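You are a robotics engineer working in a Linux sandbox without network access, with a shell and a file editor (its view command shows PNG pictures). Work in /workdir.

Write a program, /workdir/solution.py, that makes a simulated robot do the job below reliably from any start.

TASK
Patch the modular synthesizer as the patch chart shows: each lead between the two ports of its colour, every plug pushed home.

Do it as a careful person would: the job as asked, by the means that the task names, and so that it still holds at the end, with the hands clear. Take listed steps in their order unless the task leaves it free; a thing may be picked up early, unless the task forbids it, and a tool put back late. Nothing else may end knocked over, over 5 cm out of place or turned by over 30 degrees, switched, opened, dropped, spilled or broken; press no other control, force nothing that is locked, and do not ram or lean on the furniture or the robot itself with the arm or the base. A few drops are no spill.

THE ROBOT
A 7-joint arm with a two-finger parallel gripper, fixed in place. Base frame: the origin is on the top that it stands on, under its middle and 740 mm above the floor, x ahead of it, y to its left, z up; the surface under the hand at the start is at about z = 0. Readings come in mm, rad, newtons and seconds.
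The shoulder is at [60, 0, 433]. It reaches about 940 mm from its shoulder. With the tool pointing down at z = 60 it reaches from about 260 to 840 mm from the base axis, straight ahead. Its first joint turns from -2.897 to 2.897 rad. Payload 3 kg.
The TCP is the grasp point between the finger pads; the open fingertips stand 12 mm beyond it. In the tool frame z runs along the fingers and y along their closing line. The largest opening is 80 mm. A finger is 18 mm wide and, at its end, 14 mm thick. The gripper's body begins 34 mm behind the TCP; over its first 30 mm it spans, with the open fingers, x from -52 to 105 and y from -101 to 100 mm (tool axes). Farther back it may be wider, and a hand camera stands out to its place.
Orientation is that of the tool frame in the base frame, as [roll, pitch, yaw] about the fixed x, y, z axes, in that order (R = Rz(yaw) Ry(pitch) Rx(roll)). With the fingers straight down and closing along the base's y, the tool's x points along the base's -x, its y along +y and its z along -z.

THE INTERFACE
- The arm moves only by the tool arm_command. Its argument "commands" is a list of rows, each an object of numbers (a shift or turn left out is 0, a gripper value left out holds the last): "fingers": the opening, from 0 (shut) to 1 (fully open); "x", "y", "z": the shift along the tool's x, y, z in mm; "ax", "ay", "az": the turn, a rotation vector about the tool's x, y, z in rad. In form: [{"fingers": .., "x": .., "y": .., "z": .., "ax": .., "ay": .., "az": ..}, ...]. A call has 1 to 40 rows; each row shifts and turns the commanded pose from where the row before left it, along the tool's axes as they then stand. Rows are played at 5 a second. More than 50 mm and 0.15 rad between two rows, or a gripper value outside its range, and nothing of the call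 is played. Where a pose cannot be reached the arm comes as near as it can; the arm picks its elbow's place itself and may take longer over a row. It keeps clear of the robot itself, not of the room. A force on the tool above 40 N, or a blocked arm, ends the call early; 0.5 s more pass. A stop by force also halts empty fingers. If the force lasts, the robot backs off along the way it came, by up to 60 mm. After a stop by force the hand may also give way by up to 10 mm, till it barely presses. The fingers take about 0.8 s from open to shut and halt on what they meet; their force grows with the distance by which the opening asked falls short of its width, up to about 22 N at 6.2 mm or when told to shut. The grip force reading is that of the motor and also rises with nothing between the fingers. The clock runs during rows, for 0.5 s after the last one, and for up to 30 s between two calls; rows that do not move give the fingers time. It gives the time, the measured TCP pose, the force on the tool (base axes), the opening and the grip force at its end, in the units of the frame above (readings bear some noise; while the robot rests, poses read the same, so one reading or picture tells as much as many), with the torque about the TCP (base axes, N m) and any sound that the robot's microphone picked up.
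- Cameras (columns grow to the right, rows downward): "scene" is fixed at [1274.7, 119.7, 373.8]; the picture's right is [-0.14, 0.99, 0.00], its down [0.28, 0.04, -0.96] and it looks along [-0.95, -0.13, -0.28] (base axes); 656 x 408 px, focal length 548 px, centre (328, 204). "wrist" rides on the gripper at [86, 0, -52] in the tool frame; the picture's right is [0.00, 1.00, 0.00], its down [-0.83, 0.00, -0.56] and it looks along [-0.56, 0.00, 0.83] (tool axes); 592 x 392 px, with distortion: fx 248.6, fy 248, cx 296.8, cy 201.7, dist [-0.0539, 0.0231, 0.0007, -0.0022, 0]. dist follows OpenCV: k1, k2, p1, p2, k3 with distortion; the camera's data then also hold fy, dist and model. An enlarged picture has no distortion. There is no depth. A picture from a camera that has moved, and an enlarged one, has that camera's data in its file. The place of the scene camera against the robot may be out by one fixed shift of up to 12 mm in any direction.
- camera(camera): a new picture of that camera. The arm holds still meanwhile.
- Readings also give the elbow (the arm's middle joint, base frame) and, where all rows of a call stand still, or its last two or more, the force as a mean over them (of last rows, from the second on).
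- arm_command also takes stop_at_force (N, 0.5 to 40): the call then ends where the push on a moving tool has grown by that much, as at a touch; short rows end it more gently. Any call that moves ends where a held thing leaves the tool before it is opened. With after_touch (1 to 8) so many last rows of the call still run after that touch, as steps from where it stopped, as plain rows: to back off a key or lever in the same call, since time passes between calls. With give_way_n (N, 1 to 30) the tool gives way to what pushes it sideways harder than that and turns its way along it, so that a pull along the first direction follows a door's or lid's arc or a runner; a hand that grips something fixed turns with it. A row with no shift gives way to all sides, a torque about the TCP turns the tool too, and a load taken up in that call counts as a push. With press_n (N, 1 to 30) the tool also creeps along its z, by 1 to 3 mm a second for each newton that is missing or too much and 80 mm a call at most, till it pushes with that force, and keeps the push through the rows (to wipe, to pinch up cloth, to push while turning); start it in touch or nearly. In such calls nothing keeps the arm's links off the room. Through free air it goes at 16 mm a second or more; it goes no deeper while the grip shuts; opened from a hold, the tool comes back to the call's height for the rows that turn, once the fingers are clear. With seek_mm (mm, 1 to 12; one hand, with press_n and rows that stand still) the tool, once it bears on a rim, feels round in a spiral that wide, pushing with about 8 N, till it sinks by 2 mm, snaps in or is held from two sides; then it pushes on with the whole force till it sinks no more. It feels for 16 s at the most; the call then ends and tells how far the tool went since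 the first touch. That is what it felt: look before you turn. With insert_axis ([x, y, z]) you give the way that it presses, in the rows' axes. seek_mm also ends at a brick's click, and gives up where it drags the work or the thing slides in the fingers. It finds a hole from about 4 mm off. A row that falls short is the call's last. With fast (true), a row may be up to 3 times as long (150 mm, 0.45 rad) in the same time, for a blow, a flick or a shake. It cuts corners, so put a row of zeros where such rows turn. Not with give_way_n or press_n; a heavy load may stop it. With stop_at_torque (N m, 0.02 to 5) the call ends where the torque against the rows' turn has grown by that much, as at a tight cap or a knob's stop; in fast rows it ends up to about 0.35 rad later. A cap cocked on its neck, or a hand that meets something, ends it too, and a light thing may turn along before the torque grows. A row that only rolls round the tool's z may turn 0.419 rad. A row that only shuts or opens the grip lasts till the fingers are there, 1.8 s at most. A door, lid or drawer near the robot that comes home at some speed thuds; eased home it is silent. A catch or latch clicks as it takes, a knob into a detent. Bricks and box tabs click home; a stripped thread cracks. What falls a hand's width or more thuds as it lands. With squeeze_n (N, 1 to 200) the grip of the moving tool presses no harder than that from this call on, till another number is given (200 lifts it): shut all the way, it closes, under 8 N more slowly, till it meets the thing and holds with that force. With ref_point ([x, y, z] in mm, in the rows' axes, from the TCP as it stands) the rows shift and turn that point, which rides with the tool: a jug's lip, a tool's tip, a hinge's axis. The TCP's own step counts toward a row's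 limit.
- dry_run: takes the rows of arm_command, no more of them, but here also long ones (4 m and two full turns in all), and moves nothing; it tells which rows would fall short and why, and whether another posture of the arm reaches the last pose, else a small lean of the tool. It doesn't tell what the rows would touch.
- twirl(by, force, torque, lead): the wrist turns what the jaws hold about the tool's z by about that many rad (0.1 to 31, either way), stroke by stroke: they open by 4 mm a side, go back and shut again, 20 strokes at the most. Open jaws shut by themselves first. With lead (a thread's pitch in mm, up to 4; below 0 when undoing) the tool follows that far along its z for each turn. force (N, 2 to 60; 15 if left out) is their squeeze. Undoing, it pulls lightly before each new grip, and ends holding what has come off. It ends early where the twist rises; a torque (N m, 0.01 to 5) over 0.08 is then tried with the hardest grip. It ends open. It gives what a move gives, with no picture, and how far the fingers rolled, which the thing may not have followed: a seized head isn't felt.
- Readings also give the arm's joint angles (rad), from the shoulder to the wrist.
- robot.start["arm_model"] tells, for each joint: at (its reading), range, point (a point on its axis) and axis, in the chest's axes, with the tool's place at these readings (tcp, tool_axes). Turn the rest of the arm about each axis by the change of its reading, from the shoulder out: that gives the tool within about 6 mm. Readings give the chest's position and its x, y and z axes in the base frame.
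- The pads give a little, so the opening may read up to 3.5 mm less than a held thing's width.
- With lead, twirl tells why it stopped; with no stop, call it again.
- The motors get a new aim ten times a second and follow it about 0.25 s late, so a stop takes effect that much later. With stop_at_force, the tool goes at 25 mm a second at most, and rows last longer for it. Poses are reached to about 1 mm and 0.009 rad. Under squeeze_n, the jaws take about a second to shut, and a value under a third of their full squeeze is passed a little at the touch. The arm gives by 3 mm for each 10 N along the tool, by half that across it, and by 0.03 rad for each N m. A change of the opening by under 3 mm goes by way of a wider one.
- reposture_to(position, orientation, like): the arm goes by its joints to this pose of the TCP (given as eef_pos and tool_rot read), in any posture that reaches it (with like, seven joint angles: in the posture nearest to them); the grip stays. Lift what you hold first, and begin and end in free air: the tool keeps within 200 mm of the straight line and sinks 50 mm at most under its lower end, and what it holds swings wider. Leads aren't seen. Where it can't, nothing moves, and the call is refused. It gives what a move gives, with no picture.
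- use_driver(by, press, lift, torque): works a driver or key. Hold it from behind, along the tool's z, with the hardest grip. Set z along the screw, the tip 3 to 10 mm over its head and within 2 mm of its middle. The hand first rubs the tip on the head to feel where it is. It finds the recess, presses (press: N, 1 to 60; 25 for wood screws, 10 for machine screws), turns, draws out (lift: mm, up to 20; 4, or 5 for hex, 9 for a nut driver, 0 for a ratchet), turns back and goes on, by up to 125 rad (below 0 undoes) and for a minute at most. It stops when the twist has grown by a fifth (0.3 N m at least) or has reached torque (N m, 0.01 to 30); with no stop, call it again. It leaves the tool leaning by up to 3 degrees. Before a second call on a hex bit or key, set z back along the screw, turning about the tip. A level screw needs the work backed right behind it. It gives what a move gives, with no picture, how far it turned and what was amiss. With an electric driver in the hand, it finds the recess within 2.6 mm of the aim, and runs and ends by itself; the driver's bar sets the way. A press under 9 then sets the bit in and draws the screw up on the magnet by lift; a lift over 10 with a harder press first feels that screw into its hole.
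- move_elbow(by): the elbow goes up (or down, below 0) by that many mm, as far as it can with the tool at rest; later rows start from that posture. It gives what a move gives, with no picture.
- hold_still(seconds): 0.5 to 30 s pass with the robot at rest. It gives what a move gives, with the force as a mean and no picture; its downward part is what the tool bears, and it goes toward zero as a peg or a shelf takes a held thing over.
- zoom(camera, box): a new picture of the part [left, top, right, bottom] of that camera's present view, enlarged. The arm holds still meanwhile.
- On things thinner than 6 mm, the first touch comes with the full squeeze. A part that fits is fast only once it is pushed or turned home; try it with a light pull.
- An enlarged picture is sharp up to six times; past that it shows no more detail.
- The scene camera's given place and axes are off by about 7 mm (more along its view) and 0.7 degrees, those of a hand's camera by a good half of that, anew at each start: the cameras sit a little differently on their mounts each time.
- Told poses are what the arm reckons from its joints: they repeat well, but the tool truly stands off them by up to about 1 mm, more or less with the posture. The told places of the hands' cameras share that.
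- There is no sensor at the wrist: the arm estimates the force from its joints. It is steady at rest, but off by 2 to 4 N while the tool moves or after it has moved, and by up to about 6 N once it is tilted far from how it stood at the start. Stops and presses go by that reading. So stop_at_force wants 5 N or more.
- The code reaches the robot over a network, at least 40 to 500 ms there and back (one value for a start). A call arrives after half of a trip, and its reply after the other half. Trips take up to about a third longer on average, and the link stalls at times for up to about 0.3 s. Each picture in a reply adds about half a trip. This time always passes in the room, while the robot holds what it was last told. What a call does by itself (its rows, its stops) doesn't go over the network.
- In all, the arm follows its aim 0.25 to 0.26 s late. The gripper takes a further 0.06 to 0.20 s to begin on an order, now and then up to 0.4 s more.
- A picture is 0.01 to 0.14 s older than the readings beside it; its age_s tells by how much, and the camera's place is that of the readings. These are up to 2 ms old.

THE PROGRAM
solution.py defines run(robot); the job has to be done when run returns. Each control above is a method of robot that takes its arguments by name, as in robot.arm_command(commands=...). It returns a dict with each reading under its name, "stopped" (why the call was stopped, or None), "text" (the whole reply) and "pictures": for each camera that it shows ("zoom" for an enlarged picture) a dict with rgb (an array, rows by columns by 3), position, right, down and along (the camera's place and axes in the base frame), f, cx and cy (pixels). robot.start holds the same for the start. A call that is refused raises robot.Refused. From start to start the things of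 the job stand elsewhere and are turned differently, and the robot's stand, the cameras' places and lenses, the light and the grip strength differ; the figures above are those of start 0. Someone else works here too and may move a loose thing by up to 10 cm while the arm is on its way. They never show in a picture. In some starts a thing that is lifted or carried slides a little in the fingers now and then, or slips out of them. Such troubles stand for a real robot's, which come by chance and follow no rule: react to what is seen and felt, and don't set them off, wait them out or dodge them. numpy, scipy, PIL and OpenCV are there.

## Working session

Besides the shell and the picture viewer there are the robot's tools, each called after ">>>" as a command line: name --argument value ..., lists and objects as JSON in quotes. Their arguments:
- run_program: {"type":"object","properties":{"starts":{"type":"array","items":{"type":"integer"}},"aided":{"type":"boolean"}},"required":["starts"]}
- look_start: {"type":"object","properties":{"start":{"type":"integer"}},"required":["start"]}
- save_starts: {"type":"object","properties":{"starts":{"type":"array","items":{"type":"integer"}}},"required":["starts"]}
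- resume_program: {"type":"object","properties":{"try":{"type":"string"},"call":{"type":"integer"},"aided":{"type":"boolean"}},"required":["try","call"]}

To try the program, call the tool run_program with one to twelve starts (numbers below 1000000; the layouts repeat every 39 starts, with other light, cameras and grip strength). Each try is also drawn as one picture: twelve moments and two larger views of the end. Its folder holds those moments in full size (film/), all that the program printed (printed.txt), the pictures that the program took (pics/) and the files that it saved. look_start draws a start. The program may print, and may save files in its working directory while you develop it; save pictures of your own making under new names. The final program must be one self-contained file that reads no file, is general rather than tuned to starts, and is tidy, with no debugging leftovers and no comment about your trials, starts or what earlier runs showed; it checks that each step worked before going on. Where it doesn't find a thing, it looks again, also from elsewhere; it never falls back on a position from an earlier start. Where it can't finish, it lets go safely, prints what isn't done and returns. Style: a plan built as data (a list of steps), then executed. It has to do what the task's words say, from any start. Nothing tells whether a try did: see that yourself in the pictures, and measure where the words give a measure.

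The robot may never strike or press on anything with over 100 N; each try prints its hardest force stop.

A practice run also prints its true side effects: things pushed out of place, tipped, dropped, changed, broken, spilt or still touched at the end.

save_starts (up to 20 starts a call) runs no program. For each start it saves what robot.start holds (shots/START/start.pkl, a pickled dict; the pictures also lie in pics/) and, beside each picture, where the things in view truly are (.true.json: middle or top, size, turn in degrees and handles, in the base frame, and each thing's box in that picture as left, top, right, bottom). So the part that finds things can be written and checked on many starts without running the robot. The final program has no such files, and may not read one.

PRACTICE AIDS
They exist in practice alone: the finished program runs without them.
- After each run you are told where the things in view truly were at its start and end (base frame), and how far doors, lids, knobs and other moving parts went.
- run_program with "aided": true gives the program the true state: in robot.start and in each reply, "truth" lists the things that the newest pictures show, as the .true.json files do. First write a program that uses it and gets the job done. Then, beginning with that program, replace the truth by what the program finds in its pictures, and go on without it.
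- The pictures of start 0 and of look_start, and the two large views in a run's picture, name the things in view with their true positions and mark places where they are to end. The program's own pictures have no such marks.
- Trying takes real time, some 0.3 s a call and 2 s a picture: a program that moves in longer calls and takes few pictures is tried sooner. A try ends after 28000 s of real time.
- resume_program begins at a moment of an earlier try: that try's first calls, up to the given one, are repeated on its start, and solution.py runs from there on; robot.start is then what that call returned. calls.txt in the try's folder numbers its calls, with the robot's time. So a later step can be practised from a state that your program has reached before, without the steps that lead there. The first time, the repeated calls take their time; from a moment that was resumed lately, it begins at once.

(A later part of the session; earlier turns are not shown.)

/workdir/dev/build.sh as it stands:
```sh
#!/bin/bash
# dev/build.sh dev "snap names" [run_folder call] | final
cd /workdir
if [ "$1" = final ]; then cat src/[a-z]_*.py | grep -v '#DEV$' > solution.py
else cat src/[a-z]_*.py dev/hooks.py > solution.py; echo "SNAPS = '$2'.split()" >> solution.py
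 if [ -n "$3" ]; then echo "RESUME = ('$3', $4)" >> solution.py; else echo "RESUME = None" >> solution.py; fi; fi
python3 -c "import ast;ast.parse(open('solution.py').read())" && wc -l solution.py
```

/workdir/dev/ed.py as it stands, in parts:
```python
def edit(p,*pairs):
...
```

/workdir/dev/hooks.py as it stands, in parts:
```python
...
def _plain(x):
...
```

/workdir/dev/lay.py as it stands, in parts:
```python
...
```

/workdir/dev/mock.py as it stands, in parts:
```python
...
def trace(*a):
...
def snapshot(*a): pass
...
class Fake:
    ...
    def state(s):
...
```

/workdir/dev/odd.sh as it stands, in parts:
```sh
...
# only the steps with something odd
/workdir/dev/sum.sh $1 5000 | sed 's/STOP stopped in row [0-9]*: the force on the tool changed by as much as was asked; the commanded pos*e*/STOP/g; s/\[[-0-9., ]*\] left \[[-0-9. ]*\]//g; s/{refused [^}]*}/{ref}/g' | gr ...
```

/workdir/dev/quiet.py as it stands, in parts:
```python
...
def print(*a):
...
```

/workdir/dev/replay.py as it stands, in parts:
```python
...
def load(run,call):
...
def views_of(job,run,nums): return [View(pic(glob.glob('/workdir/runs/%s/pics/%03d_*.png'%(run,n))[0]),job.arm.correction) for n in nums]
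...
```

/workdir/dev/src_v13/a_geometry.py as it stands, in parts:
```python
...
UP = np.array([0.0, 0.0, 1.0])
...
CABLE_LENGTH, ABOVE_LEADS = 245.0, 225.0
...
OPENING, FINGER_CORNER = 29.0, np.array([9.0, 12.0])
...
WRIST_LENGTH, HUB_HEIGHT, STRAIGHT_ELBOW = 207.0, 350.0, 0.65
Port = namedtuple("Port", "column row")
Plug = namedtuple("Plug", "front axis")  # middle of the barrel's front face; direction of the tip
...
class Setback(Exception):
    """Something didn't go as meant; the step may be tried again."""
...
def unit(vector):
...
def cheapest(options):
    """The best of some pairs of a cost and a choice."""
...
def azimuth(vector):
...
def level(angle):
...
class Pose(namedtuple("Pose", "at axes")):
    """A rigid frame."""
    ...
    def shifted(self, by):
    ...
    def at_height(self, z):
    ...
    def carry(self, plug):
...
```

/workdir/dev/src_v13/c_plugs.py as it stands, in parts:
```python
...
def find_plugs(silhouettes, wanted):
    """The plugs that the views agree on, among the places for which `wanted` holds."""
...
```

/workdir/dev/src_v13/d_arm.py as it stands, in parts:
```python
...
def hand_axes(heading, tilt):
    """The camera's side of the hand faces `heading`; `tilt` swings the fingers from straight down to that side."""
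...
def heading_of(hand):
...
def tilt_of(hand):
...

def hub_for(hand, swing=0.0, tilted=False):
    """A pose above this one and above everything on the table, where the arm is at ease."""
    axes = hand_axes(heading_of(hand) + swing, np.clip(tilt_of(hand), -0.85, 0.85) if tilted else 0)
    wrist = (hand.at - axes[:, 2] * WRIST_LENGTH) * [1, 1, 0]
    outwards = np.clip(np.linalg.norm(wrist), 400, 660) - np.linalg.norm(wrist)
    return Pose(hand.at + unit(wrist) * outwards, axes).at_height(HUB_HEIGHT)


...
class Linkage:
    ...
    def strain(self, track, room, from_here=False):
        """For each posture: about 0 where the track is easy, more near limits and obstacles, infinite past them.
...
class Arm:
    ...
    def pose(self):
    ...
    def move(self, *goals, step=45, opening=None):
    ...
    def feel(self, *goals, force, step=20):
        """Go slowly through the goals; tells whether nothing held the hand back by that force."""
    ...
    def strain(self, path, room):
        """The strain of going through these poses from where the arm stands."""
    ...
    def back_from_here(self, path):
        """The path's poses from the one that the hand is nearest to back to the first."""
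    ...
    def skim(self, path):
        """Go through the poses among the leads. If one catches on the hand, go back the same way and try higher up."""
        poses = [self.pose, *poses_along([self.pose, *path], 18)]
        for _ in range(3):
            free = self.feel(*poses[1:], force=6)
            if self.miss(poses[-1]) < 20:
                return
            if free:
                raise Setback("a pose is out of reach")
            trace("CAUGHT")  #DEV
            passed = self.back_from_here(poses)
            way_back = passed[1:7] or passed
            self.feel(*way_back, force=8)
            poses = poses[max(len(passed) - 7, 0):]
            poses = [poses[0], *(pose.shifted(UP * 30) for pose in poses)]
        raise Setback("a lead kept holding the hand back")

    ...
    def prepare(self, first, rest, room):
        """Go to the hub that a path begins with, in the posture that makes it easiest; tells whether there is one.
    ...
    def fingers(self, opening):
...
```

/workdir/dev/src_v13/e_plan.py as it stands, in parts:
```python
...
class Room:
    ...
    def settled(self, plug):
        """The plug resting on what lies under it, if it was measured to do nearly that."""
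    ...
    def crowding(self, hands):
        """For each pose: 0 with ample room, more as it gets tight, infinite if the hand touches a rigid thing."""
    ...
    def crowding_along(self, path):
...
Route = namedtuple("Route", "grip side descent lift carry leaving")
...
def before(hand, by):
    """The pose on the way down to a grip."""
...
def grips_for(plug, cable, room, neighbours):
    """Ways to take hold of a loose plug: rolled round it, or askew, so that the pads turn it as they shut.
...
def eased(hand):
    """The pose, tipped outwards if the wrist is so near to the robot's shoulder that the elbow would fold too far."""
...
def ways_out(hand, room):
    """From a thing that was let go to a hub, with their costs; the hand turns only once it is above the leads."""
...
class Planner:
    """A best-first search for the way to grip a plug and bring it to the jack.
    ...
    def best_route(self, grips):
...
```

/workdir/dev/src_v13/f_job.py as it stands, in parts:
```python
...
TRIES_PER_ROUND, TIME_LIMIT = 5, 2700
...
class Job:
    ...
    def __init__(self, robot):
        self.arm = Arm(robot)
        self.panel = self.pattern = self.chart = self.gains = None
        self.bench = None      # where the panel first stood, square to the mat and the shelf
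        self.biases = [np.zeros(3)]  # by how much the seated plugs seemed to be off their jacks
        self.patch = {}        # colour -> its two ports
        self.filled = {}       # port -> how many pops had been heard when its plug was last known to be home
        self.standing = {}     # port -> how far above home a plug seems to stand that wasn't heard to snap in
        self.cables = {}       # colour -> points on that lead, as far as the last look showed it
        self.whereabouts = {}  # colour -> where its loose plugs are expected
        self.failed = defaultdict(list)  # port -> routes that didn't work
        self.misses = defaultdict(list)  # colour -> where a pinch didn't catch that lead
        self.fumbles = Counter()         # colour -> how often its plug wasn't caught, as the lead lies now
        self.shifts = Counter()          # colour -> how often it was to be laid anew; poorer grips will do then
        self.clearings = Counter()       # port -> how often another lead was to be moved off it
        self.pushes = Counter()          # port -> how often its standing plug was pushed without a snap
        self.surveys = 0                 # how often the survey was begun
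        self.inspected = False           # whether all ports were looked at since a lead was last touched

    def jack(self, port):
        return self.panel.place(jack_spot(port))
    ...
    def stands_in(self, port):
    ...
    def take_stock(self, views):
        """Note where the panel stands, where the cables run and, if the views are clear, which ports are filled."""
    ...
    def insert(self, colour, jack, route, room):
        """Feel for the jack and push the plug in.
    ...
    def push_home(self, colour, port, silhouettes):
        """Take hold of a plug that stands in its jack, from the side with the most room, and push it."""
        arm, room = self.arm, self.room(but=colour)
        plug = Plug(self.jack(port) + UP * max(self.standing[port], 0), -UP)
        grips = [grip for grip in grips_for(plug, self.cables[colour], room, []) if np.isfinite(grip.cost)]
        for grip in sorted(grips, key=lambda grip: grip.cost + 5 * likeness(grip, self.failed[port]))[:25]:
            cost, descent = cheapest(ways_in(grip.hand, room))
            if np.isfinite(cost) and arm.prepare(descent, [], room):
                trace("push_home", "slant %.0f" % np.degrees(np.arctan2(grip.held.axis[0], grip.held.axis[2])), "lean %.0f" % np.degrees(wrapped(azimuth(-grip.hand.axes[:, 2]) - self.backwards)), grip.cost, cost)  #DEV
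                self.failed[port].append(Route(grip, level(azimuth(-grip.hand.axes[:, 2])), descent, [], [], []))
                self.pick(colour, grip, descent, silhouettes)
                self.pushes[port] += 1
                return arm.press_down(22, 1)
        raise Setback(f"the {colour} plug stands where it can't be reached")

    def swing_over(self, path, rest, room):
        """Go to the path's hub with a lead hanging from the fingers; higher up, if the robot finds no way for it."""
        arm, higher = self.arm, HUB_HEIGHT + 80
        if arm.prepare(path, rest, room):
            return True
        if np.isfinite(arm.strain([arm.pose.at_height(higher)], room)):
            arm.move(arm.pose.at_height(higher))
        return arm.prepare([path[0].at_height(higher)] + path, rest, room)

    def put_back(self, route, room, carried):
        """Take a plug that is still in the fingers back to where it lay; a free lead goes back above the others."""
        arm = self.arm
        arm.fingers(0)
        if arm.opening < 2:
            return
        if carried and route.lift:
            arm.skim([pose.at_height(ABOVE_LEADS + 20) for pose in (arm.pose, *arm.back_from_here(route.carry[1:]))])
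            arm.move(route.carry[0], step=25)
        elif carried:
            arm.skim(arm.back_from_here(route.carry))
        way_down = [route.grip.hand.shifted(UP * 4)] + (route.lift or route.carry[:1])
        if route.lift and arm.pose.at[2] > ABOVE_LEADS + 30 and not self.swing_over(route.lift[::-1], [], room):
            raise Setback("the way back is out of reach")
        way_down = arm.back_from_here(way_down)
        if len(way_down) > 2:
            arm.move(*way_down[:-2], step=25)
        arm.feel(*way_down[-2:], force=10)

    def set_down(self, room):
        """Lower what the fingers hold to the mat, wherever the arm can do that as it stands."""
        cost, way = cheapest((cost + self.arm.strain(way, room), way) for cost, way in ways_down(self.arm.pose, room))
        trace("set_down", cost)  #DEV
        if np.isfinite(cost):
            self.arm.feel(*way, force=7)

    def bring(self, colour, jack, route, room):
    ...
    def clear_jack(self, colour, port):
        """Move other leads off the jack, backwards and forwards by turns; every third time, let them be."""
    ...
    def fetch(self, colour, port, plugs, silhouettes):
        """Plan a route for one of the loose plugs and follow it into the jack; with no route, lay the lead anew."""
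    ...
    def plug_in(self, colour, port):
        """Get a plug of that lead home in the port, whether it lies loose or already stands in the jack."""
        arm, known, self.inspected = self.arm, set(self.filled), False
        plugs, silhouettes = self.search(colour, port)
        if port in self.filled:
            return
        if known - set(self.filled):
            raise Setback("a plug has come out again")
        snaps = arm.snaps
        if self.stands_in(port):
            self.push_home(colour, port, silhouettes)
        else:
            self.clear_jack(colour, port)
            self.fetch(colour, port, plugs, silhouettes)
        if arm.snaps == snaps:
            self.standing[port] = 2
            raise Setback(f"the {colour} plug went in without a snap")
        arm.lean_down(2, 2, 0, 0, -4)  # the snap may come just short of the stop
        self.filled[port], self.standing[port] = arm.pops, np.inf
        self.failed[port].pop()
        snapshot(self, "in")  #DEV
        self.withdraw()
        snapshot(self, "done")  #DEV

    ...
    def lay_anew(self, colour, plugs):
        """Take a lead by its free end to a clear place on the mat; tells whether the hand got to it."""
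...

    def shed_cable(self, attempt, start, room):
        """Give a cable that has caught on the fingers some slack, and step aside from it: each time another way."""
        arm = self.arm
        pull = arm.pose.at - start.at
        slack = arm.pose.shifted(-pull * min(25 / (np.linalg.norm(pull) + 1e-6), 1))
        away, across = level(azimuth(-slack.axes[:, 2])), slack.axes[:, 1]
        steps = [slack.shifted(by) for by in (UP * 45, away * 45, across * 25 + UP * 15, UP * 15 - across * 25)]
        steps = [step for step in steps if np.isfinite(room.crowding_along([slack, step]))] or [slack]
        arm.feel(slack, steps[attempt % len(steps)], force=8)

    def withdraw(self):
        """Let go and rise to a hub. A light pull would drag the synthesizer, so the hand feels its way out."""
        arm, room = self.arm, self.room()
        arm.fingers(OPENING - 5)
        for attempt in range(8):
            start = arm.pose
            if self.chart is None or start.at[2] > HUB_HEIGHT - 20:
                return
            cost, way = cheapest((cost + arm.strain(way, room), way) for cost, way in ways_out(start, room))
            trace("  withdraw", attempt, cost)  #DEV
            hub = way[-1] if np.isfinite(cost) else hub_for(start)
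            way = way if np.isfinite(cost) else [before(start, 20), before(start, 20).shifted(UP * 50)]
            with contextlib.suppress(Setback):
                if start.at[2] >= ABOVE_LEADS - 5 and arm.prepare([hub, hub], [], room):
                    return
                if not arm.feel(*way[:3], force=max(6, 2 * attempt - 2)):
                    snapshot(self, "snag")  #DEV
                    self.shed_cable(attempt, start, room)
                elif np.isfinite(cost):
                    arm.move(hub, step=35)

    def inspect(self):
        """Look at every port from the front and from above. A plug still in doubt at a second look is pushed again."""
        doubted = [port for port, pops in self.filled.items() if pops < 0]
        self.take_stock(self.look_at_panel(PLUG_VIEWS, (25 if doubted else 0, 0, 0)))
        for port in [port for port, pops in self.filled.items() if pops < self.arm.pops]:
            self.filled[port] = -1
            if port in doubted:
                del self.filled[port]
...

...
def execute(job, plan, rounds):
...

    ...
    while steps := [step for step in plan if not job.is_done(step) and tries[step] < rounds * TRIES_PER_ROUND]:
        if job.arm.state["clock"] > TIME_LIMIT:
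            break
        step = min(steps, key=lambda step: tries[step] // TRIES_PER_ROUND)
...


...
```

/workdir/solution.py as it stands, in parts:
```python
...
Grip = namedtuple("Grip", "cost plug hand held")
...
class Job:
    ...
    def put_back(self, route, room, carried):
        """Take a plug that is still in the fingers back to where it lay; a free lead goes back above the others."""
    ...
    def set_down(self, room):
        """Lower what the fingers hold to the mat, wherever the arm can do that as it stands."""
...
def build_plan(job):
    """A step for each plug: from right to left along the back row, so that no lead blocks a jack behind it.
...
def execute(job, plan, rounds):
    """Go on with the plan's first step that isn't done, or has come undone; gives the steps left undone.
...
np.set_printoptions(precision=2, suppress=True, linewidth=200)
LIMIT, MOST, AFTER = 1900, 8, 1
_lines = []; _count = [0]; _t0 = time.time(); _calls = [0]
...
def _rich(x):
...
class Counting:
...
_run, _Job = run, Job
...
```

```bash
cd /workdir && sed -n 376,432p runs/036_start331/calls.txt | cut -c1-150; ls runs/036_start331/pics | grep png | awk -F_ '$1>=376 && $1<=425' | tr '\n' ' '; cat dev/offline.py; grep -n "^  move" runs/036_start331/log.txt | wc -l; awk '/STEP plug_in red 1F 1030/{f=1} /TROUBLE the red/{if(f)exit} f' runs/036_start331/log.txt | grep "  move\|reposture" | cut -c1-140
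```

```text
376 1030.8 s zoom
377 1036.5 s arm_command
378 1038.2 s arm_command
379 1038.6 s camera
380 1040.2 s arm_command
381 1040.6 s camera
382 1042.2 s arm_command
383 1042.6 s camera
384 1044.2 s arm_command
385 1044.6 s camera
386 1046.5 s arm_command
387 1072.1 s reposture_to
388 1074.2 s arm_command
389 1074.5 s camera
390 1076.2 s arm_command
391 1078.3 s arm_command
392 1079.7 s arm_command
393 1083.8 s arm_command
394 1089.3 s reposture_to
395 1093.0 s arm_command
396 1102.5 s arm_command
397 1102.8 s zoom
398 1104.5 s arm_command
399 1105.6 s arm_command
400 1123.5 s arm_command
401 1124.5 s arm_command
402 1124.9 s zoom
403 1126.6 s arm_command
404 1127.0 s zoom
405 1128.5 s arm_command
406 1129.5 s arm_command
407 1136.1 s arm_command
408 1153.5 s arm_command
409 1154.6 s arm_command
410 1155.0 s zoom
411 1156.7 s arm_command
412 1157.0 s zoom
413 1159.8 s arm_command
414 1161.0 s arm_command
415 1167.5 s arm_command
416 1184.8 s arm_command
417 1185.8 s arm_command
418 1186.2 s zoom
419 1188.1 s arm_command
420 1188.5 s zoom
421 1189.8 s arm_command
422 1193.5 s arm_command
423 1197.8 s arm_command
424 1202.6 s arm_command
425 1207.0 s arm_command
426 1212.0 s arm_command
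427 1216.6 s arm_command
428 1221.7 s arm_command
429 1222.1 s zoom
430 1224.2 s arm_command
431 1225.6 s arm_command
432 1226.0 s zoom
380_zoom.png 383_wrist.png 385_wrist.png 387_wrist.png 391_wrist.png 395_zoom.png 402_wrist.png 404_wrist.png 406_wrist.png 410_wrist.png 416_zoom.png 425_zoom.png import sys,glob,json,pickle,os,time
import numpy as np,cv2
np.set_printoptions(precision=2,suppress=True,linewidth=170)
def trace(*a): print(*[round(float(x),3) if isinstance(x,(float,np.floating)) else x for x in a])
exec(''.join(open(f).read() for f in sorted(glob.glob('/workdir/src/[a-z]_*.py'))))
def pic(f):
    if f.endswith('.pkl'): return pickle.load(open(f,'rb'))['pic']
    p=json.load(open(f[:-4]+'.json')); p['rgb']=cv2.imread(f)[:,:,::-1].copy(); return p
sys.path.insert(0,'/workdir/dev')
from lay import layout
def draw(sils,plugs,name='view/m.png',half=40,k=5,centres=None):
    rows=[]
    for j,p in enumerate(plugs):
        row=[]
        for s in sils:
            c=s.view.project(middle_of(p))[0]; M=np.array([[k,0,k*(half-c[0])],[0,k,k*(half-c[1])]],float)
            im=cv2.warpAffine(s.view.rgb,M,(2*half*k,2*half*k),flags=cv2.INTER_CUBIC)[:,:,::-1].copy()
            M2=np.array([[k/2,0,k*(half-c[0])-k/4],[0,k/2,k*(half-c[1])-k/4]],float); f=cv2.warpAffine(s.field,M2,im.shape[:2],borderValue=-9)
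            cs,_=cv2.findContours((f>0).astype(np.uint8),cv2.RETR_LIST,cv2.CHAIN_APPROX_NONE); cv2.drawContours(im,cs,-1,(255,255,255),1)
            P,cl=outline(p,s.view.pose.at)
            for u in s.view.project(P[cl])[0]: cv2.circle(im,tuple(int(round(t)) for t in (u-c+half)*k),2,(0,0,0),-1)
            row.append(im)
        rows.append(np.hstack(row))
    cv2.imwrite(name,np.vstack(rows))
357
  move [348. -88. 350.] 23 miss 2.2 F 4 [-1.11 -0.33  0.41  2.67  0.72  1.5   0.49] dq 0.02
  move [348. -88. 172.] 4 miss 1.0 F 2 [-1.07  0.26  0.41  2.66  0.72  0.98  0.3 ] dq 0.05
  move [ 441. -144.  186.] 3 miss 0.7 F 3 [-1.1   0.53  0.41  2.25  0.62  1.26  0.46] dq 0.02
  move [535. -90. 172.] 3 miss 1.2 F 3 [-0.91  0.58  0.48  2.17  0.66  0.99  0.62] dq 0.01
  move [ 628. -147.  186.] 3 miss 1.1 F 4 [-0.89  0.87  0.45  1.66  0.6   1.33  0.74] dq 0.01
  move [ 597. -132.  350.] 4 miss 1.3 F 3 [-0.94  0.35  0.5   1.94  0.62  1.33  0.87] dq 0.01
  reposture [ 0.2  -0.14 -0.18  2.46 -0.05  0.82 -1.5 ] [-0.08  0.01  0.08 -0.01  0.02  0.01 -0.02] None [ 0.45 -0.65  0.2 ]
  move [525. -11.  95.] 6 miss 1.7 F 3 [-0.08  0.56 -0.03  2.29  1.07  0.64 -2.65] dq 0.04
  move [525.  -1.  55.] 2 miss 1.0 F 3 [-0.12  0.68  0.02  2.23  1.13  0.62 -2.73] dq 0.01
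  move [525.   7.  28.] 6 miss 1.1 F 2 [-0.11  0.76  0.02  2.18  1.19  0.62 -2.79] dq 0.02
  move [525.   8. 350.] 12 miss 1.5 F 2 [ 0.24 -0.14 -0.22  2.46 -0.04  0.82 -1.5 ] dq 0.06
  reposture [-1.56 -0.5   1.29  2.42  0.59  0.96  1.8 ] [ 0.02  0.05 -0.02 -0.   -0.03 -0.02  0.01] None [ 0.4   0.54 -0.2 ]
  move [ 513. -108.  161.] 14 miss 0.9 F 4 [-1.37  0.63  0.84  2.47  1.66  0.59  0.17] dq 0.03
  move [412.  74. 112.] 14 miss 1.4 F 5 [-1.16  0.78  0.79  2.72  2.31  0.72 -0.54] dq 0.01
  move [414.  74.  94.] 2 miss 1.2 F 5 [-1.13  0.87  0.71  2.68  2.25  0.77 -0.57] dq 0.02
  move [414.  74.  89.] 1 miss 1.0 F 6 [-1.12  0.88  0.7   2.67  2.25  0.77 -0.58] dq 0.00
  move [412.  70.  96.] 2 miss 0.8 F 3 [-1.11  0.83  0.69  2.69  2.22  0.79 -0.54] dq 0.00
  move [417.  76.  94.] 1 miss 0.7 F 5 [-1.11  0.88  0.67  2.68  2.21  0.84 -0.56] dq 0.01
  move [417.  76.  89.] 1 miss 0.7 F 7 [-1.1   0.9   0.66  2.67  2.18  0.84 -0.56] dq 0.01
  move [417.  73.  91.] 2 miss 0.5 F 4 [-1.07  0.87  0.61  2.67  2.12  0.91 -0.5 ] dq 0.01
  move [411.  72.  99.] 7 miss 0.7 F 1 [-0.9   0.63  0.74  2.66  2.6   0.53 -0.5 ] dq 0.01
  move [411.  72.  94.] 1 miss 0.4 F 4 [-0.89  0.65  0.72  2.65  2.6   0.54 -0.52] dq 0.00
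  move [408.  70. 100.] 3 miss 0.9 F 2 [-0.84  0.59  0.68  2.7   2.51  0.62 -0.41] dq 0.02
```

```bash
cd /workdir && ls runs/036_start331/pics | grep zoom.png | awk -F_ '$1>=376 && $1<=470' | tr '\n' ' '; fs=$(ls runs/036_start331/pics/*_zoom.png | awk -F/ '{split($4,a,"_"); if (a[1]>=400 && a[1]<=475) print}' | head -6); python3 dev/mont.py view/m.png 3 540 $fs
```

```text
380_zoom.png 395_zoom.png 416_zoom.png 425_zoom.png 447_zoom.png 452_zoom.png 454_zoom.png 461_zoom.png 463_zoom.png 469_zoom.png 
```

View /workdir/view/m.png

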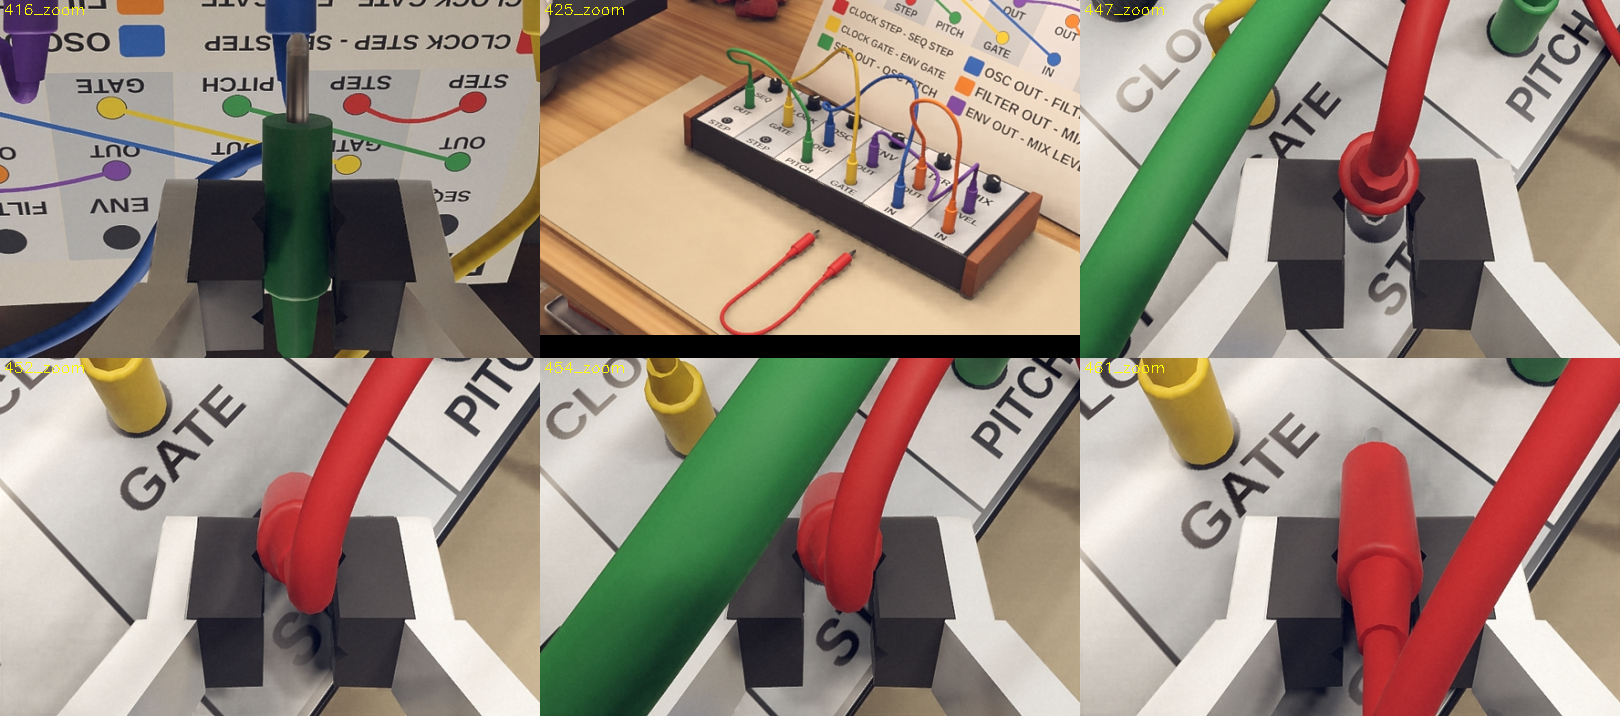

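```bash
cd /workdir && grep -h "^  withdraw" runs/029*/log.txt runs/03*/log.txt | awk '{print $2, ($3=="inf"?"inf":"ok")}' | sort | uniq -c; grep -l "^  withdraw [2-7]" runs/029*/log.txt runs/03*/log.txt; for f in $(grep -l "^  withdraw 1" runs/03[2456]*/log.txt | grep -v 331); do echo == $f; grep -B4 -A2 "^  withdraw 1" $f | sed 's/STOP stopped in row/STOP/; s/the force on the tool changed by as much as was asked; the commanded po[se]*//' | cut -c1-130 | grep "STOP\|withdraw"; done | head -70
```

```text
     24 0 inf
    854 0 ok
     20 1 inf
     29 1 ok
     19 2 inf
      8 2 ok
     18 3 inf
      5 3 ok
      2 4 inf
      2 4 ok
      2 5 inf
      2 5 ok
      2 6 inf
      1 6 ok
      2 7 inf
runs/029_start43/log.txt
runs/029_start49/log.txt
runs/029_start89/log.txt
runs/031_start127/log.txt
runs/031_start40/log.txt
runs/031_start82/log.txt
runs/031_start88/log.txt
runs/031_start97/log.txt
runs/032_start166/log.txt
runs/032_start17/log.txt
runs/032_start205/log.txt
runs/034_start160/log.txt
runs/034_start199/log.txt
runs/034_start244/log.txt
runs/035_start199/log.txt
runs/035_start214/log.txt
runs/035_start238/log.txt
runs/035_start283/log.txt
runs/035_start35/log.txt
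runs/036_start316/log.txt
runs/036_start331/log.txt
== runs/032_start136/log.txt
  withdraw 0 inf
  withdraw 1 2.385
  withdraw 0 0.641
STOP 5:  [610.9 -34.7 140.5] left [  0.33 -24.05  84.5 ] [-0.8, -1.7, -2.7]
  withdraw 1 0.288
  withdraw 0 inf
  withdraw 1 2.999
  withdraw 0 inf
  withdraw 1 4.519
== runs/032_start165/log.txt
  withdraw 0 0.311
STOP 2:  [364.9 -46.3 117.6] left [ 29.18  -6.7  107.4 ] [-3.0, 5.2, -1.5]
  withdraw 1 0.494
  withdraw 0 3.998
STOP 5:  [392.6 -45.1 147.4] left [ 0.59  0.18 77.6 ] [-4.0, 1.8, -2.5]
STOP 5:  [393.  -44.5 160. ] left [-0.15 -0.39  7.4 ] [-1.1, -0.5, -0.1]
  withdraw 1 3.794
== runs/032_start166/log.txt
  withdraw 0 1.516
STOP 1:  [572.7 139.7  81.8] left [-17.11  22.24 143.2 ] [3.5, -5.0, 4.4]
  withdraw 1 1.258
STOP 3:  [561.1 152.8 139.5] left [-7.48 11.33 85.5 ] [-0.8, -3.7, -2.1]
  withdraw 0 inf
  withdraw 1 inf
  withdraw 2 inf
== runs/032_start17/log.txt
  withdraw 0 inf
  withdraw 1 inf
  withdraw 2 4.03
  withdraw 0 inf
  withdraw 1 inf
STOP 3:  [375.3  36.2 184.2] left [ 1.49  0.77 27.4 ] [1.6, -2.2, -0.4]
== runs/032_start205/log.txt
  withdraw 0 inf
  withdraw 1 inf
  withdraw 2 inf
== runs/032_start23/log.txt
  withdraw 0 0.167
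STOP 1:  [245.3 325.4  62.6] left [-25.75  30.16 162.4 ] [-2.8, 2.5, 2.1]
STOP 2:  [245.8 324.9  63.1] left [-1.2 -0.1 43. ] [-0.8, 1.0, 1.6]
  withdraw 1 0.155
  withdraw 0 0.207
STOP 3:  [217.8 301.6 166.8] left [ 9.02 10.1  60.44] [2.4, -0.3, -1.2]
  withdraw 1 0.345
== runs/034_start160/log.txt
  withdraw 0 inf
  withdraw 1 inf
  withdraw 2 inf
  withdraw 0 inf
  withdraw 1 inf
  withdraw 2 inf
== runs/034_start199/log.txt
  withdraw 0 inf
  withdraw 1 inf
  withdraw 2 inf
== runs/034_start244/log.txt
  withdraw 0 1.536
STOP 2:  [572.  143.1  88.2] left [-14.6   16.71 136.8 ] [0.5, 0.7, 4.0]
STOP 2:  [576.1 139.8  85. ] left [ 1.2 -3.3 38.9] [-0.7, 2.0, 7.5]
  withdraw 1 1.489
  withdraw 0 inf
  withdraw 1 inf
  withdraw 2 inf
== runs/034_start31/log.txt
  withdraw 0 inf
  withdraw 1 5.661
  withdraw 0 0.509
STOP 4:  [416.   25.7  94.7] left [  1.12  48.2  130.3 ] [1.3, -1.2, 1.7]
  withdraw 1 0.337
```

```bash
cd /workdir && cat dev/ed.py && cat > /tmp/e1.py <<'E'
exec(open('dev/ed.py').read())
edit('src/d_arm.py',
('''        """Go through the poses among the leads. If one catches on the hand, go back the same way and try higher up."""
''','''        """Carry a plug through the poses among the leads.

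        If one of them catches on the hand, go back the same way and try higher up or, if it was rising, farther out.
        """
'''),
('''            if free:
                raise Setback("a pose is out of reach")
''','''            if free or self.opening < 2:
                raise Setback("a pose is out of reach" if free else "the plug slipped out of the fingers")
'''),
('''            self.feel(*way_back, force=8)
            poses = poses[max(len(passed) - 7, 0):]
            poses = [poses[0], *(pose.shifted(UP * 30) for pose in poses)]
''','''            rising = unit(self.pose.at - way_back[0].at + 1e-6)[2] > 0.7
            self.feel(*way_back, force=8)
            poses = poses[max(len(passed) - 7, 0):]
            poses = [poses[0], *(pose.shifted((lean_of(pose) if rising else UP) * 30) for pose in poses)]
'''),
('''def hub_for(hand''','''def lean_of(hand):
    """The level direction from the fingers towards the wrist."""
    return level(azimuth(-hand.axes[:, 2]))


def hub_for(hand'''))
edit('src/f_job.py',
('''        self.inspected = False           # whether all ports were looked at since a lead was last touched
''','''        self.inspected = False           # whether all ports were looked at since a lead was last touched
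        self.entangled = False           # whether a lead hangs on the hand and couldn't be shed
'''),
('''Route(grip, level(azimuth(-grip.hand.axes[:, 2])), descent''','''Route(grip, lean_of(grip.hand), descent'''),
('''    def swing_over(self''','''    def take_out(self, colour, port):
        """Lay a plug aside that pushing doesn't bring home, as when a cable lies under its barrel."""
        plug = Plug(self.jack(port) + UP * self.standing[port], -UP)
        self.pushes[port] = 0
        self.lay_anew(colour, [plug])
        raise Setback(f"something kept the {colour} plug from going home")

    def swing_over(self'''),
('''        """Take a plug that is still in the fingers back to where it lay; a free lead goes back above the others."""
''','''        """Take a plug that is still in the fingers back to where it lay; a free lead rises once it is clear."""
'''),
('''            arm.skim([pose.at_height(ABOVE_LEADS + 20) for pose in (arm.pose, *arm.back_from_here(route.carry[1:]))])
''','''            back = [arm.pose, *arm.back_from_here(route.carry[1:])]
            arm.skim(back[1:-2] + [pose.at_height(ABOVE_LEADS + 20) for pose in back[-3:]])
'''),
('''        if np.isfinite(cost):
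            self.arm.feel(*way, force=7)
''','''        if np.isfinite(cost) and self.arm.opening > 2:
            self.arm.feel(*way, force=7)
'''),
('''        if self.stands_in(port):
            self.push_home(colour, port, silhouettes)
        else:
            self.clear_jack(colour, port)
            self.fetch(colour, port, plugs, silhouettes)
''','''        if not self.stands_in(port):
            self.clear_jack(colour, port)
            self.fetch(colour, port, plugs, silhouettes)
        elif self.pushes[port] > 1 and self.standing[port] > 2.5:
            self.take_out(colour, port)
        else:
            self.push_home(colour, port, silhouettes)
'''),
(('    def shed_cable(self','    def inspect(self'),'''    def shed_cable(self, snags, start, goal, room):
        """Slacken a cable that has caught on the hand on its way from `start`, and step aside: each time another way."""
        arm, here = self.arm, self.arm.pose
        pull, come = unit(here.at - start.at + unit(goal.at - start.at) * 5), np.linalg.norm(here.at - start.at)
        slacks = [here.shifted(-pull * by) for by in (min(25 + 10 * snags, 65), 25)]
        roomy = [slack for slack, cost in zip(slacks, room.crowding(slacks)) if np.isfinite(cost)]
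        slack = roomy[0] if roomy else here.shifted(-pull * min(come, 25))
        across = slack.axes[:, 1]
        asides = (UP * 45, lean_of(slack) * 45, across * 25 + UP * 15, UP * 15 - across * 25)
        steps = [slack.shifted(by) for by in asides if unit(by) @ pull < 0.9]
        # A cable that holds a rising hand lies over the fingers, and slides off when they point down.
        steps.insert(0 if pull[2] > 0.9 else 2, Pose(slack.at, hand_axes(heading_of(slack), tilt_of(slack) / 4)))
        steps = [step for step in steps if np.isfinite(room.crowding_along([slack, step]) + arm.strain([slack, step], room))]
        trace("shed", snags, pull, slack.at - here.at, len(steps), *[(s.at - slack.at).round() for s in steps[snags % max(len(steps), 1):][:1]])  #DEV
        arm.feel(slack, force=8)
        if steps:
            arm.feel(steps[snags % len(steps)], force=7)

    def withdraw(self):
        """Let go and rise to a hub. A light pull would drag the synthesizer, so the hand feels its way out."""
        arm, room, snags = self.arm, self.room(), 0
        arm.fingers(OPENING - 5)
        for _ in range(16):
            start, self.entangled = arm.pose, False
            if self.chart is None or start.at[2] > HUB_HEIGHT - 20:
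                return
            cost, way = cheapest((cost + arm.strain(way, room), way) for cost, way in ways_out(start, room))
            trace("  withdraw", snags, cost)  #DEV
            hub = way[-1] if np.isfinite(cost) else hub_for(start)
            way = way if np.isfinite(cost) else [before(start, 20), eased(before(start, 20).shifted(UP * 50))]
            with contextlib.suppress(Setback):
                if start.at[2] >= ABOVE_LEADS - 5 and arm.prepare([hub, hub], [], room):
                    return
                if not arm.feel(*way[:3], force=min(6 + snags // 2, 10)):
                    snapshot(self, "snag")  #DEV
                    self.shed_cable(snags, start, way[0], room)
                    snags, self.entangled = snags + 1, True
                elif np.isfinite(cost):
                    arm.move(hub, step=35)

'''),
('''        if job.arm.state["clock"] > TIME_LIMIT:
''','''        if job.entangled or job.arm.state["clock"] > TIME_LIMIT:
'''))
E
python3 /tmp/e1.py && dev/build.sh final && python3 dev/lint.py; ls runs/036_start331/pics | grep png | awk -F_ '$1>=425 && $1<=447' | tr '\n' ' '
```

```text
def edit(p,*pairs):
    s=open(p).read()
    for a,b in pairs:
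        if isinstance(a,tuple):
            i=s.index(a[0]); j=s.index(a[1],i) if a[1] else len(s); s=s[:i]+b+s[j:]
        else:
            assert s.count(a)==1,(a,s.count(a)); s=s.replace(a,b)
    open(p,'w').write(s)
1951 solution.py
unused global run
unused method Job survey
unused method Job plug_in
unused method Job inspect
undefined set()
longest 125 lines 1951
425_zoom.png 428_wrist.png 430_wrist.png 432_wrist.png 434_wrist.png 439_wrist.png 447_zoom.png 
```

```bash
cd /workdir && cat > /tmp/e2.py <<'E'
exec(open('dev/ed.py').read())
edit('src/f_job.py',
('''        """Slacken a cable that has caught on the hand on its way from `start`, and step aside: each time another way."""
''','''        """Slacken a cable that caught on the hand on its way from `start`, and step aside: each time another way."""
'''),
('''        steps = [step for step in steps if np.isfinite(room.crowding_along([slack, step]) + arm.strain([slack, step], room))]
''','''        steps = [step for step in steps if np.isfinite(room.crowding_along([slack, step]))] or [slack]
'''),
('''        if steps:
            arm.feel(steps[snags % len(steps)], force=7)
''','''        arm.feel(steps[snags % len(steps)], force=7)
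'''),
('''            start, self.entangled = arm.pose, False
''','''            start = arm.pose
'''),
('''eased(before(start, 20).shifted(UP * 50))]''','''before(start, 20).shifted(UP * 50)]'''),
('''                    snags, self.entangled = snags + 1, True
                elif np.isfinite(cost):
                    arm.move(hub, step=35)
''','''                    snags += 1
                elif np.isfinite(cost):
                    arm.move(hub, step=35)
        self.entangled = snags > 4 and arm.pose.at[2] < ABOVE_LEADS
'''))
E
python3 /tmp/e2.py && dev/build.sh final && python3 dev/lint.py
cat > dev/t41.py <<'E'
exec(open('/workdir/dev/replay.py').read())
_t=trace
def trace(*a):
    if a[0]=='route': _t(*a)
run='036_start331'; job=load(run,376); colour,port='red',Port(1,0)
sil=job.take_stock(views_of(job,run,[428,430,432,434]))[colour]
plugs=[job.room().settled(p) for p in find_plugs(sil,job.in_free_air)]
room,cable=job.room(but=colour),job.cables[colour]
grips=[g for p in plugs for g in grips_for(p,cable,room,[o for o in plugs if o is not p]) if g.cost<16]
route=Planner(job.arm.linkage,room,job.jack(port),job.jack(Port(0,0)),False,[]).best_route(grips)
print([p.at.round() for p in route.carry])
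pickle.dump(dict(cables=job.cables,grip=_plain(tuple(route.grip)),rest=_plain(tuple(route)[1:])),open('/workdir/dev/route331.pkl','wb'))
E
python3 dev/t41.py
```

```text
1951 solution.py
unused global run
unused method Job survey
unused method Job plug_in
unused method Job inspect
undefined set()
longest 120 lines 1951
route slant -62 skew 0 lean 130 cost 15.9 grip 4.1 n 253 via [ 103. -180.   74.] [ 15. -26.  28.]
[array([ 513., -108.,  350.]), array([ 513., -108.,  221.]), array([ 513., -108.,  161.]), array([444.,  17., 132.]), array([427.,  47., 115.]), array([412.,  74., 112.])]
```

```bash
cd /workdir && cat > dev/tail331.py <<'E'
def run(robot):
    try:
        folder = "/workdir/runs/036_start331/"
        saved = pickle.load(open(folder + "state0376.pkl", "rb")); r = pickle.load(open("/workdir/dev/route331.pkl", "rb"))
        start = pickle.load(open(folder + "start.pkl", "rb")); pickle.dump(dict(start), open("start.pkl", "wb"))
        _calls[0] = 421
        job = _Job(Counting(robot, start)); vars(job).update(_rich(saved["job"])); job.arm.correction = saved["correction"]; job.arm.state = robot.start
        job.cables = r["cables"]; route = Route(Grip(*_rich(r["grip"])), *_rich(r["rest"])); room = job.room(but="red"); arm = job.arm
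        job.failed[Port(1, 0)].append(route)
        if MODE == "hook":
            arm.fingers(0)
            for _ in range(3): arm.feel(arm.pose.at_height(245), force=6)
            snapshot(job, "snag")
        else:
            try: job.put_back(route, room, True)
            except Setback as e: trace("PUTBACK", e); job.set_down(room)
            snapshot(job, "setback")
        job.withdraw(); trace("entangled", job.entangled); snapshot(job, "done")
        if MODE == "all": trace("left", execute(job, build_plan(job), 3))
    except Exception: trace(traceback.format_exc())
E
dev/build.sh dev "done setback snag pinch" && cat dev/tail331.py >> solution.py && echo 'MODE = "hook"' >> solution.py
```

```text
2063 solution.py
```

>>> resume_program --try "036_start331" --call 421 --aided true

```text
start 331: the program ran to its end; ended at 1219 s after 15 calls; force stops 0; side effects: none; picture: runs/037_start331/film.png
truly, at the start (base frame, mm): red patch lead middle [546.0, -69.0, 14.0]; red plug middle [525.0, 13.0, 17.0], turned -1.0 degrees; red plug middle [569.0, 12.0, 17.0], turned -1.0 degrees; yellow patch lead middle [282.0, -65.0, 14.0]; yellow plug middle [261.0, 16.0, 17.0], turned -1.0 degrees; yellow plug middle [305.0, 16.0, 17.0], turned -1.0 degrees; green patch lead middle [634.0, -70.0, 14.0]; green plug middle [613.0, 11.0, 17.0], turned -1.0 degrees; green plug middle [657.0, 11.0, 17.0], turned -1.0 degrees; blue patch lead middle [370.0, -66.0, 14.0]; blue plug middle [349.0, 15.0, 17.0], turned -1.0 degrees; blue plug middle [393.0, 14.0, 17.0], turned -1.0 degrees; orange patch lead middle [722.0, -71.0, 14.0]; orange plug middle [701.0, 10.0, 17.0], turned -1.0 degrees; orange plug middle [745.0, 9.0, 17.0],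 turned -1.0 degrees; purple patch lead middle [458.0, -67.0, 14.0]
truly, at the end (base frame, mm): red patch lead middle [483.0, 63.0, 93.0]; red plug middle [463.0, 35.0, 28.0], turned 71.0 degrees; red plug middle [481.0, 42.0, 28.0], turned 6.0 degrees; yellow patch lead middle [485.0, 105.0, 140.0]; yellow plug middle [532.0, 79.0, 68.0], turned 156.0 degrees; yellow plug middle [422.0, 118.0, 68.0], turned 25.0 degrees; green patch lead middle [416.0, 90.0, 143.0]; green plug middle [368.0, 119.0, 68.0], turned -14.0 degrees; green plug middle [476.0, 80.0, 69.0], turned 5.0 degrees; blue patch lead middle [537.0, 113.0, 130.0]; blue plug middle [587.0, 78.0, 68.0], turned 151.0 degrees; blue plug middle [477.0, 118.0, 68.0], turned 14.0 degrees; orange patch lead middle [612.0, 84.0, 145.0]; orange plug middle [587.0, 116.0, 68.0], turned 23.0 degrees; orange plug middle [642.0, 77.0, 68.0], turned -5.0 degrees; purple patch lead middle [604.0, 109.0, 88.0]
```

```bash
cd /workdir; cat runs/037_start331/log.txt | sed 's/STOP stopped in row/STOP/; s/the force on the tool changed by as much as was asked; the commanded po[se]*//' | cut -c1-170; python3 dev/mont.py view/m.png 2 700 runs/037_start331/s0*.png
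```

```text
STOP 4: the held thing left the tool; the commanded pose is now the measured one [408.1  69.3 157.2] left [ 0.   0.  87.8] [0.2, -1.9, 2.6]
STOP 3:  [407.8  70.  189.1] left [ 0.3 -0.7 55.9] [2.3, -1.8, -1.4]
STOP 1:  [408.4  69.9 192.4] left [-0.6  0.1 52.6] [1.4, -0.7, -3.0]
snap 1 snag
  withdraw 0 inf
STOP 2:  [409.3  68.6 194.6] left [-6.73 -4.21 65.71] [4.1, -2.7, -4.8]
snap 2 snag
shed 0 [-0.17 -0.31  0.94] [  4.34   7.64 -23.41] 4 [0. 0. 0.]
  move [414.  76. 171.] 2 miss 2.5 F 3 [-1.    0.26  1.    2.81  2.48  0.57 -0.08] dq 0.08
  move [414.  76. 171.] 6 miss 1.3 F 2 [-0.4   0.37  0.68  2.45  2.58 -0.25  0.08] dq 0.18
  withdraw 1 inf
  move [412.  74. 242.] 4 miss 0.5 F 1 [-0.93  0.31  1.23  2.45  2.65 -0.43  0.  ] dq 0.17
  withdraw 1 inf
  prepare inf [2.33 2.35 2.53] 8
  reposture [-0.23 -0.25  0.82  2.88  1.72 -0.   -1.11] [ 0.01  0.   -0.01  0.   -0.01  0.    0.01] None [-0.08  0.53 -0.1 ]
  reposture [ 0.12 -0.42  0.    2.92  0.65  0.54 -2.23] [ 0.02  0.   -0.02  0.   -0.01 -0.    0.  ] None [ 0.35 -0.1  -0.01]
  reposture [ 0.74 -0.54 -0.55  2.76 -0.36  0.89 -3.34] [ 0.    0.01 -0.   -0.   -0.    0.    0.  ] None [ 0.5  0.4 -0.7]
entangled False
snap 3 done
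```

View /workdir/view/m.png

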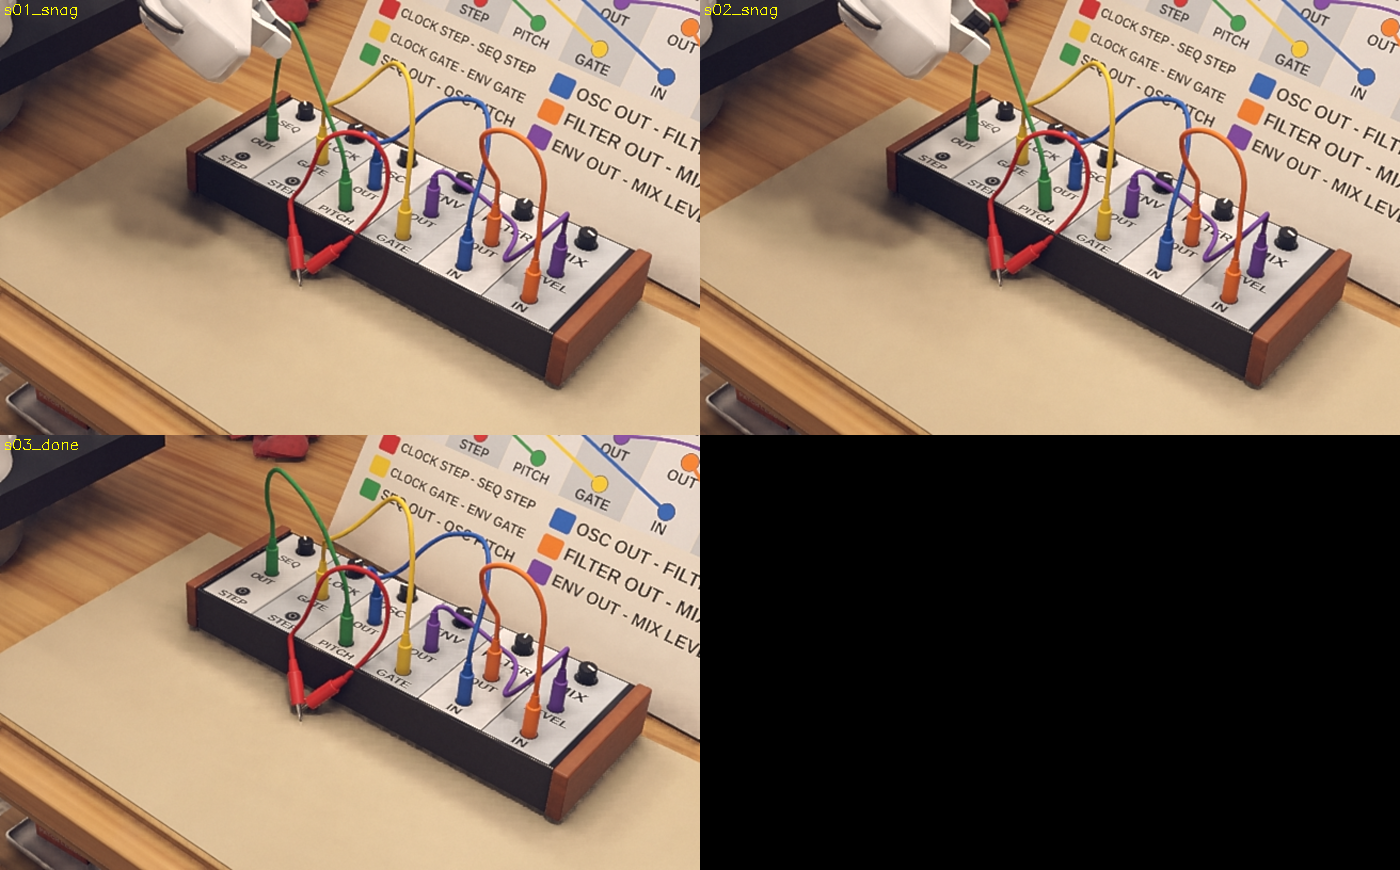

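```bash
cd /workdir && sed -i 's/^MODE = "hook"/MODE = "all"/; s/^LIMIT, MOST, AFTER = 1900, 8, 1/LIMIT, MOST, AFTER = 1560, 8, 1/' solution.py; tail -1 solution.py
```

```text
MODE = "all"
```

>>> resume_program --try "036_start331" --call 421 --aided true

```text
start 331: the program ran to its end; ended at 1567 s after 203 calls; force stops 1, the hardest at 40 N; side effects: none; picture: runs/038_start331/film.png
truly, at the start (base frame, mm): red patch lead middle [546.0, -69.0, 14.0]; red plug middle [525.0, 13.0, 17.0], turned -1.0 degrees; red plug middle [569.0, 12.0, 17.0], turned -1.0 degrees; yellow patch lead middle [282.0, -65.0, 14.0]; yellow plug middle [261.0, 16.0, 17.0], turned -1.0 degrees; yellow plug middle [305.0, 16.0, 17.0], turned -1.0 degrees; green patch lead middle [634.0, -70.0, 14.0]; green plug middle [613.0, 11.0, 17.0], turned -1.0 degrees; green plug middle [657.0, 11.0, 17.0], turned -1.0 degrees; blue patch lead middle [370.0, -66.0, 14.0]; blue plug middle [349.0, 15.0, 17.0], turned -1.0 degrees; blue plug middle [393.0, 14.0, 17.0], turned -1.0 degrees; orange patch lead middle [722.0, -71.0, 14.0]; orange plug middle [701.0, 10.0, 17.0], turned -1.0 degrees; orange plug middle [745.0, 9.0, 17.0], turned -1.0 degrees; purple patch lead middle [458.0, -67.0, 14.0]
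truly, at the end (base frame, mm): red patch lead middle [468.0, 164.0, 18.0]; red plug middle [527.0, 172.0, 17.0], turned 16.0 degrees; yellow patch lead middle [390.0, 30.0, 121.0]; yellow plug middle [445.0, -12.0, 68.0], turned 167.0 degrees; yellow plug middle [330.0, 7.0, 68.0], turned 42.0 degrees; green patch lead middle [322.0, 5.0, 140.0]; green plug middle [276.0, -3.0, 71.0], turned 8.0 degrees; green plug middle [391.0, -22.0, 71.0], turned 7.0 degrees; blue patch lead middle [445.0, 24.0, 128.0]; blue plug middle [499.0, -3.0, 68.0], turned 162.0 degrees; blue plug middle [385.0, 16.0, 68.0], turned 26.0 degrees; orange patch lead middle [523.0, 8.0, 145.0]; orange plug middle [493.0, 34.0, 68.0], turned 30.0 degrees; orange plug middle [554.0, 6.0, 68.0], turned 6.0 degrees; purple patch lead middle [511.0, 30.0, 88.0]; purple plug middle [439.0, 25.0, 68.0], turned 157.0 degrees
plug_in: the red plug didn't find its jack
plug_in: the synthesizer doesn't show where it stood
plug_in: the synthesizer doesn't show where it stood
plug_in: the synthesizer doesn't show where it stood
plug_in: the synthesizer doesn't show where it stood
plug_in: the synthesizer doesn't show where it stood
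plug_in: the synthesizer doesn't show where it stood
plug_in: the synthesizer doesn't show where it stood
plug_in: the synthesizer doesn't show where it stood
plug_in: the synthesizer doesn't show where it stood
plug_in: a plug has come out again
plug_in: the orange plug went in without a snap
```

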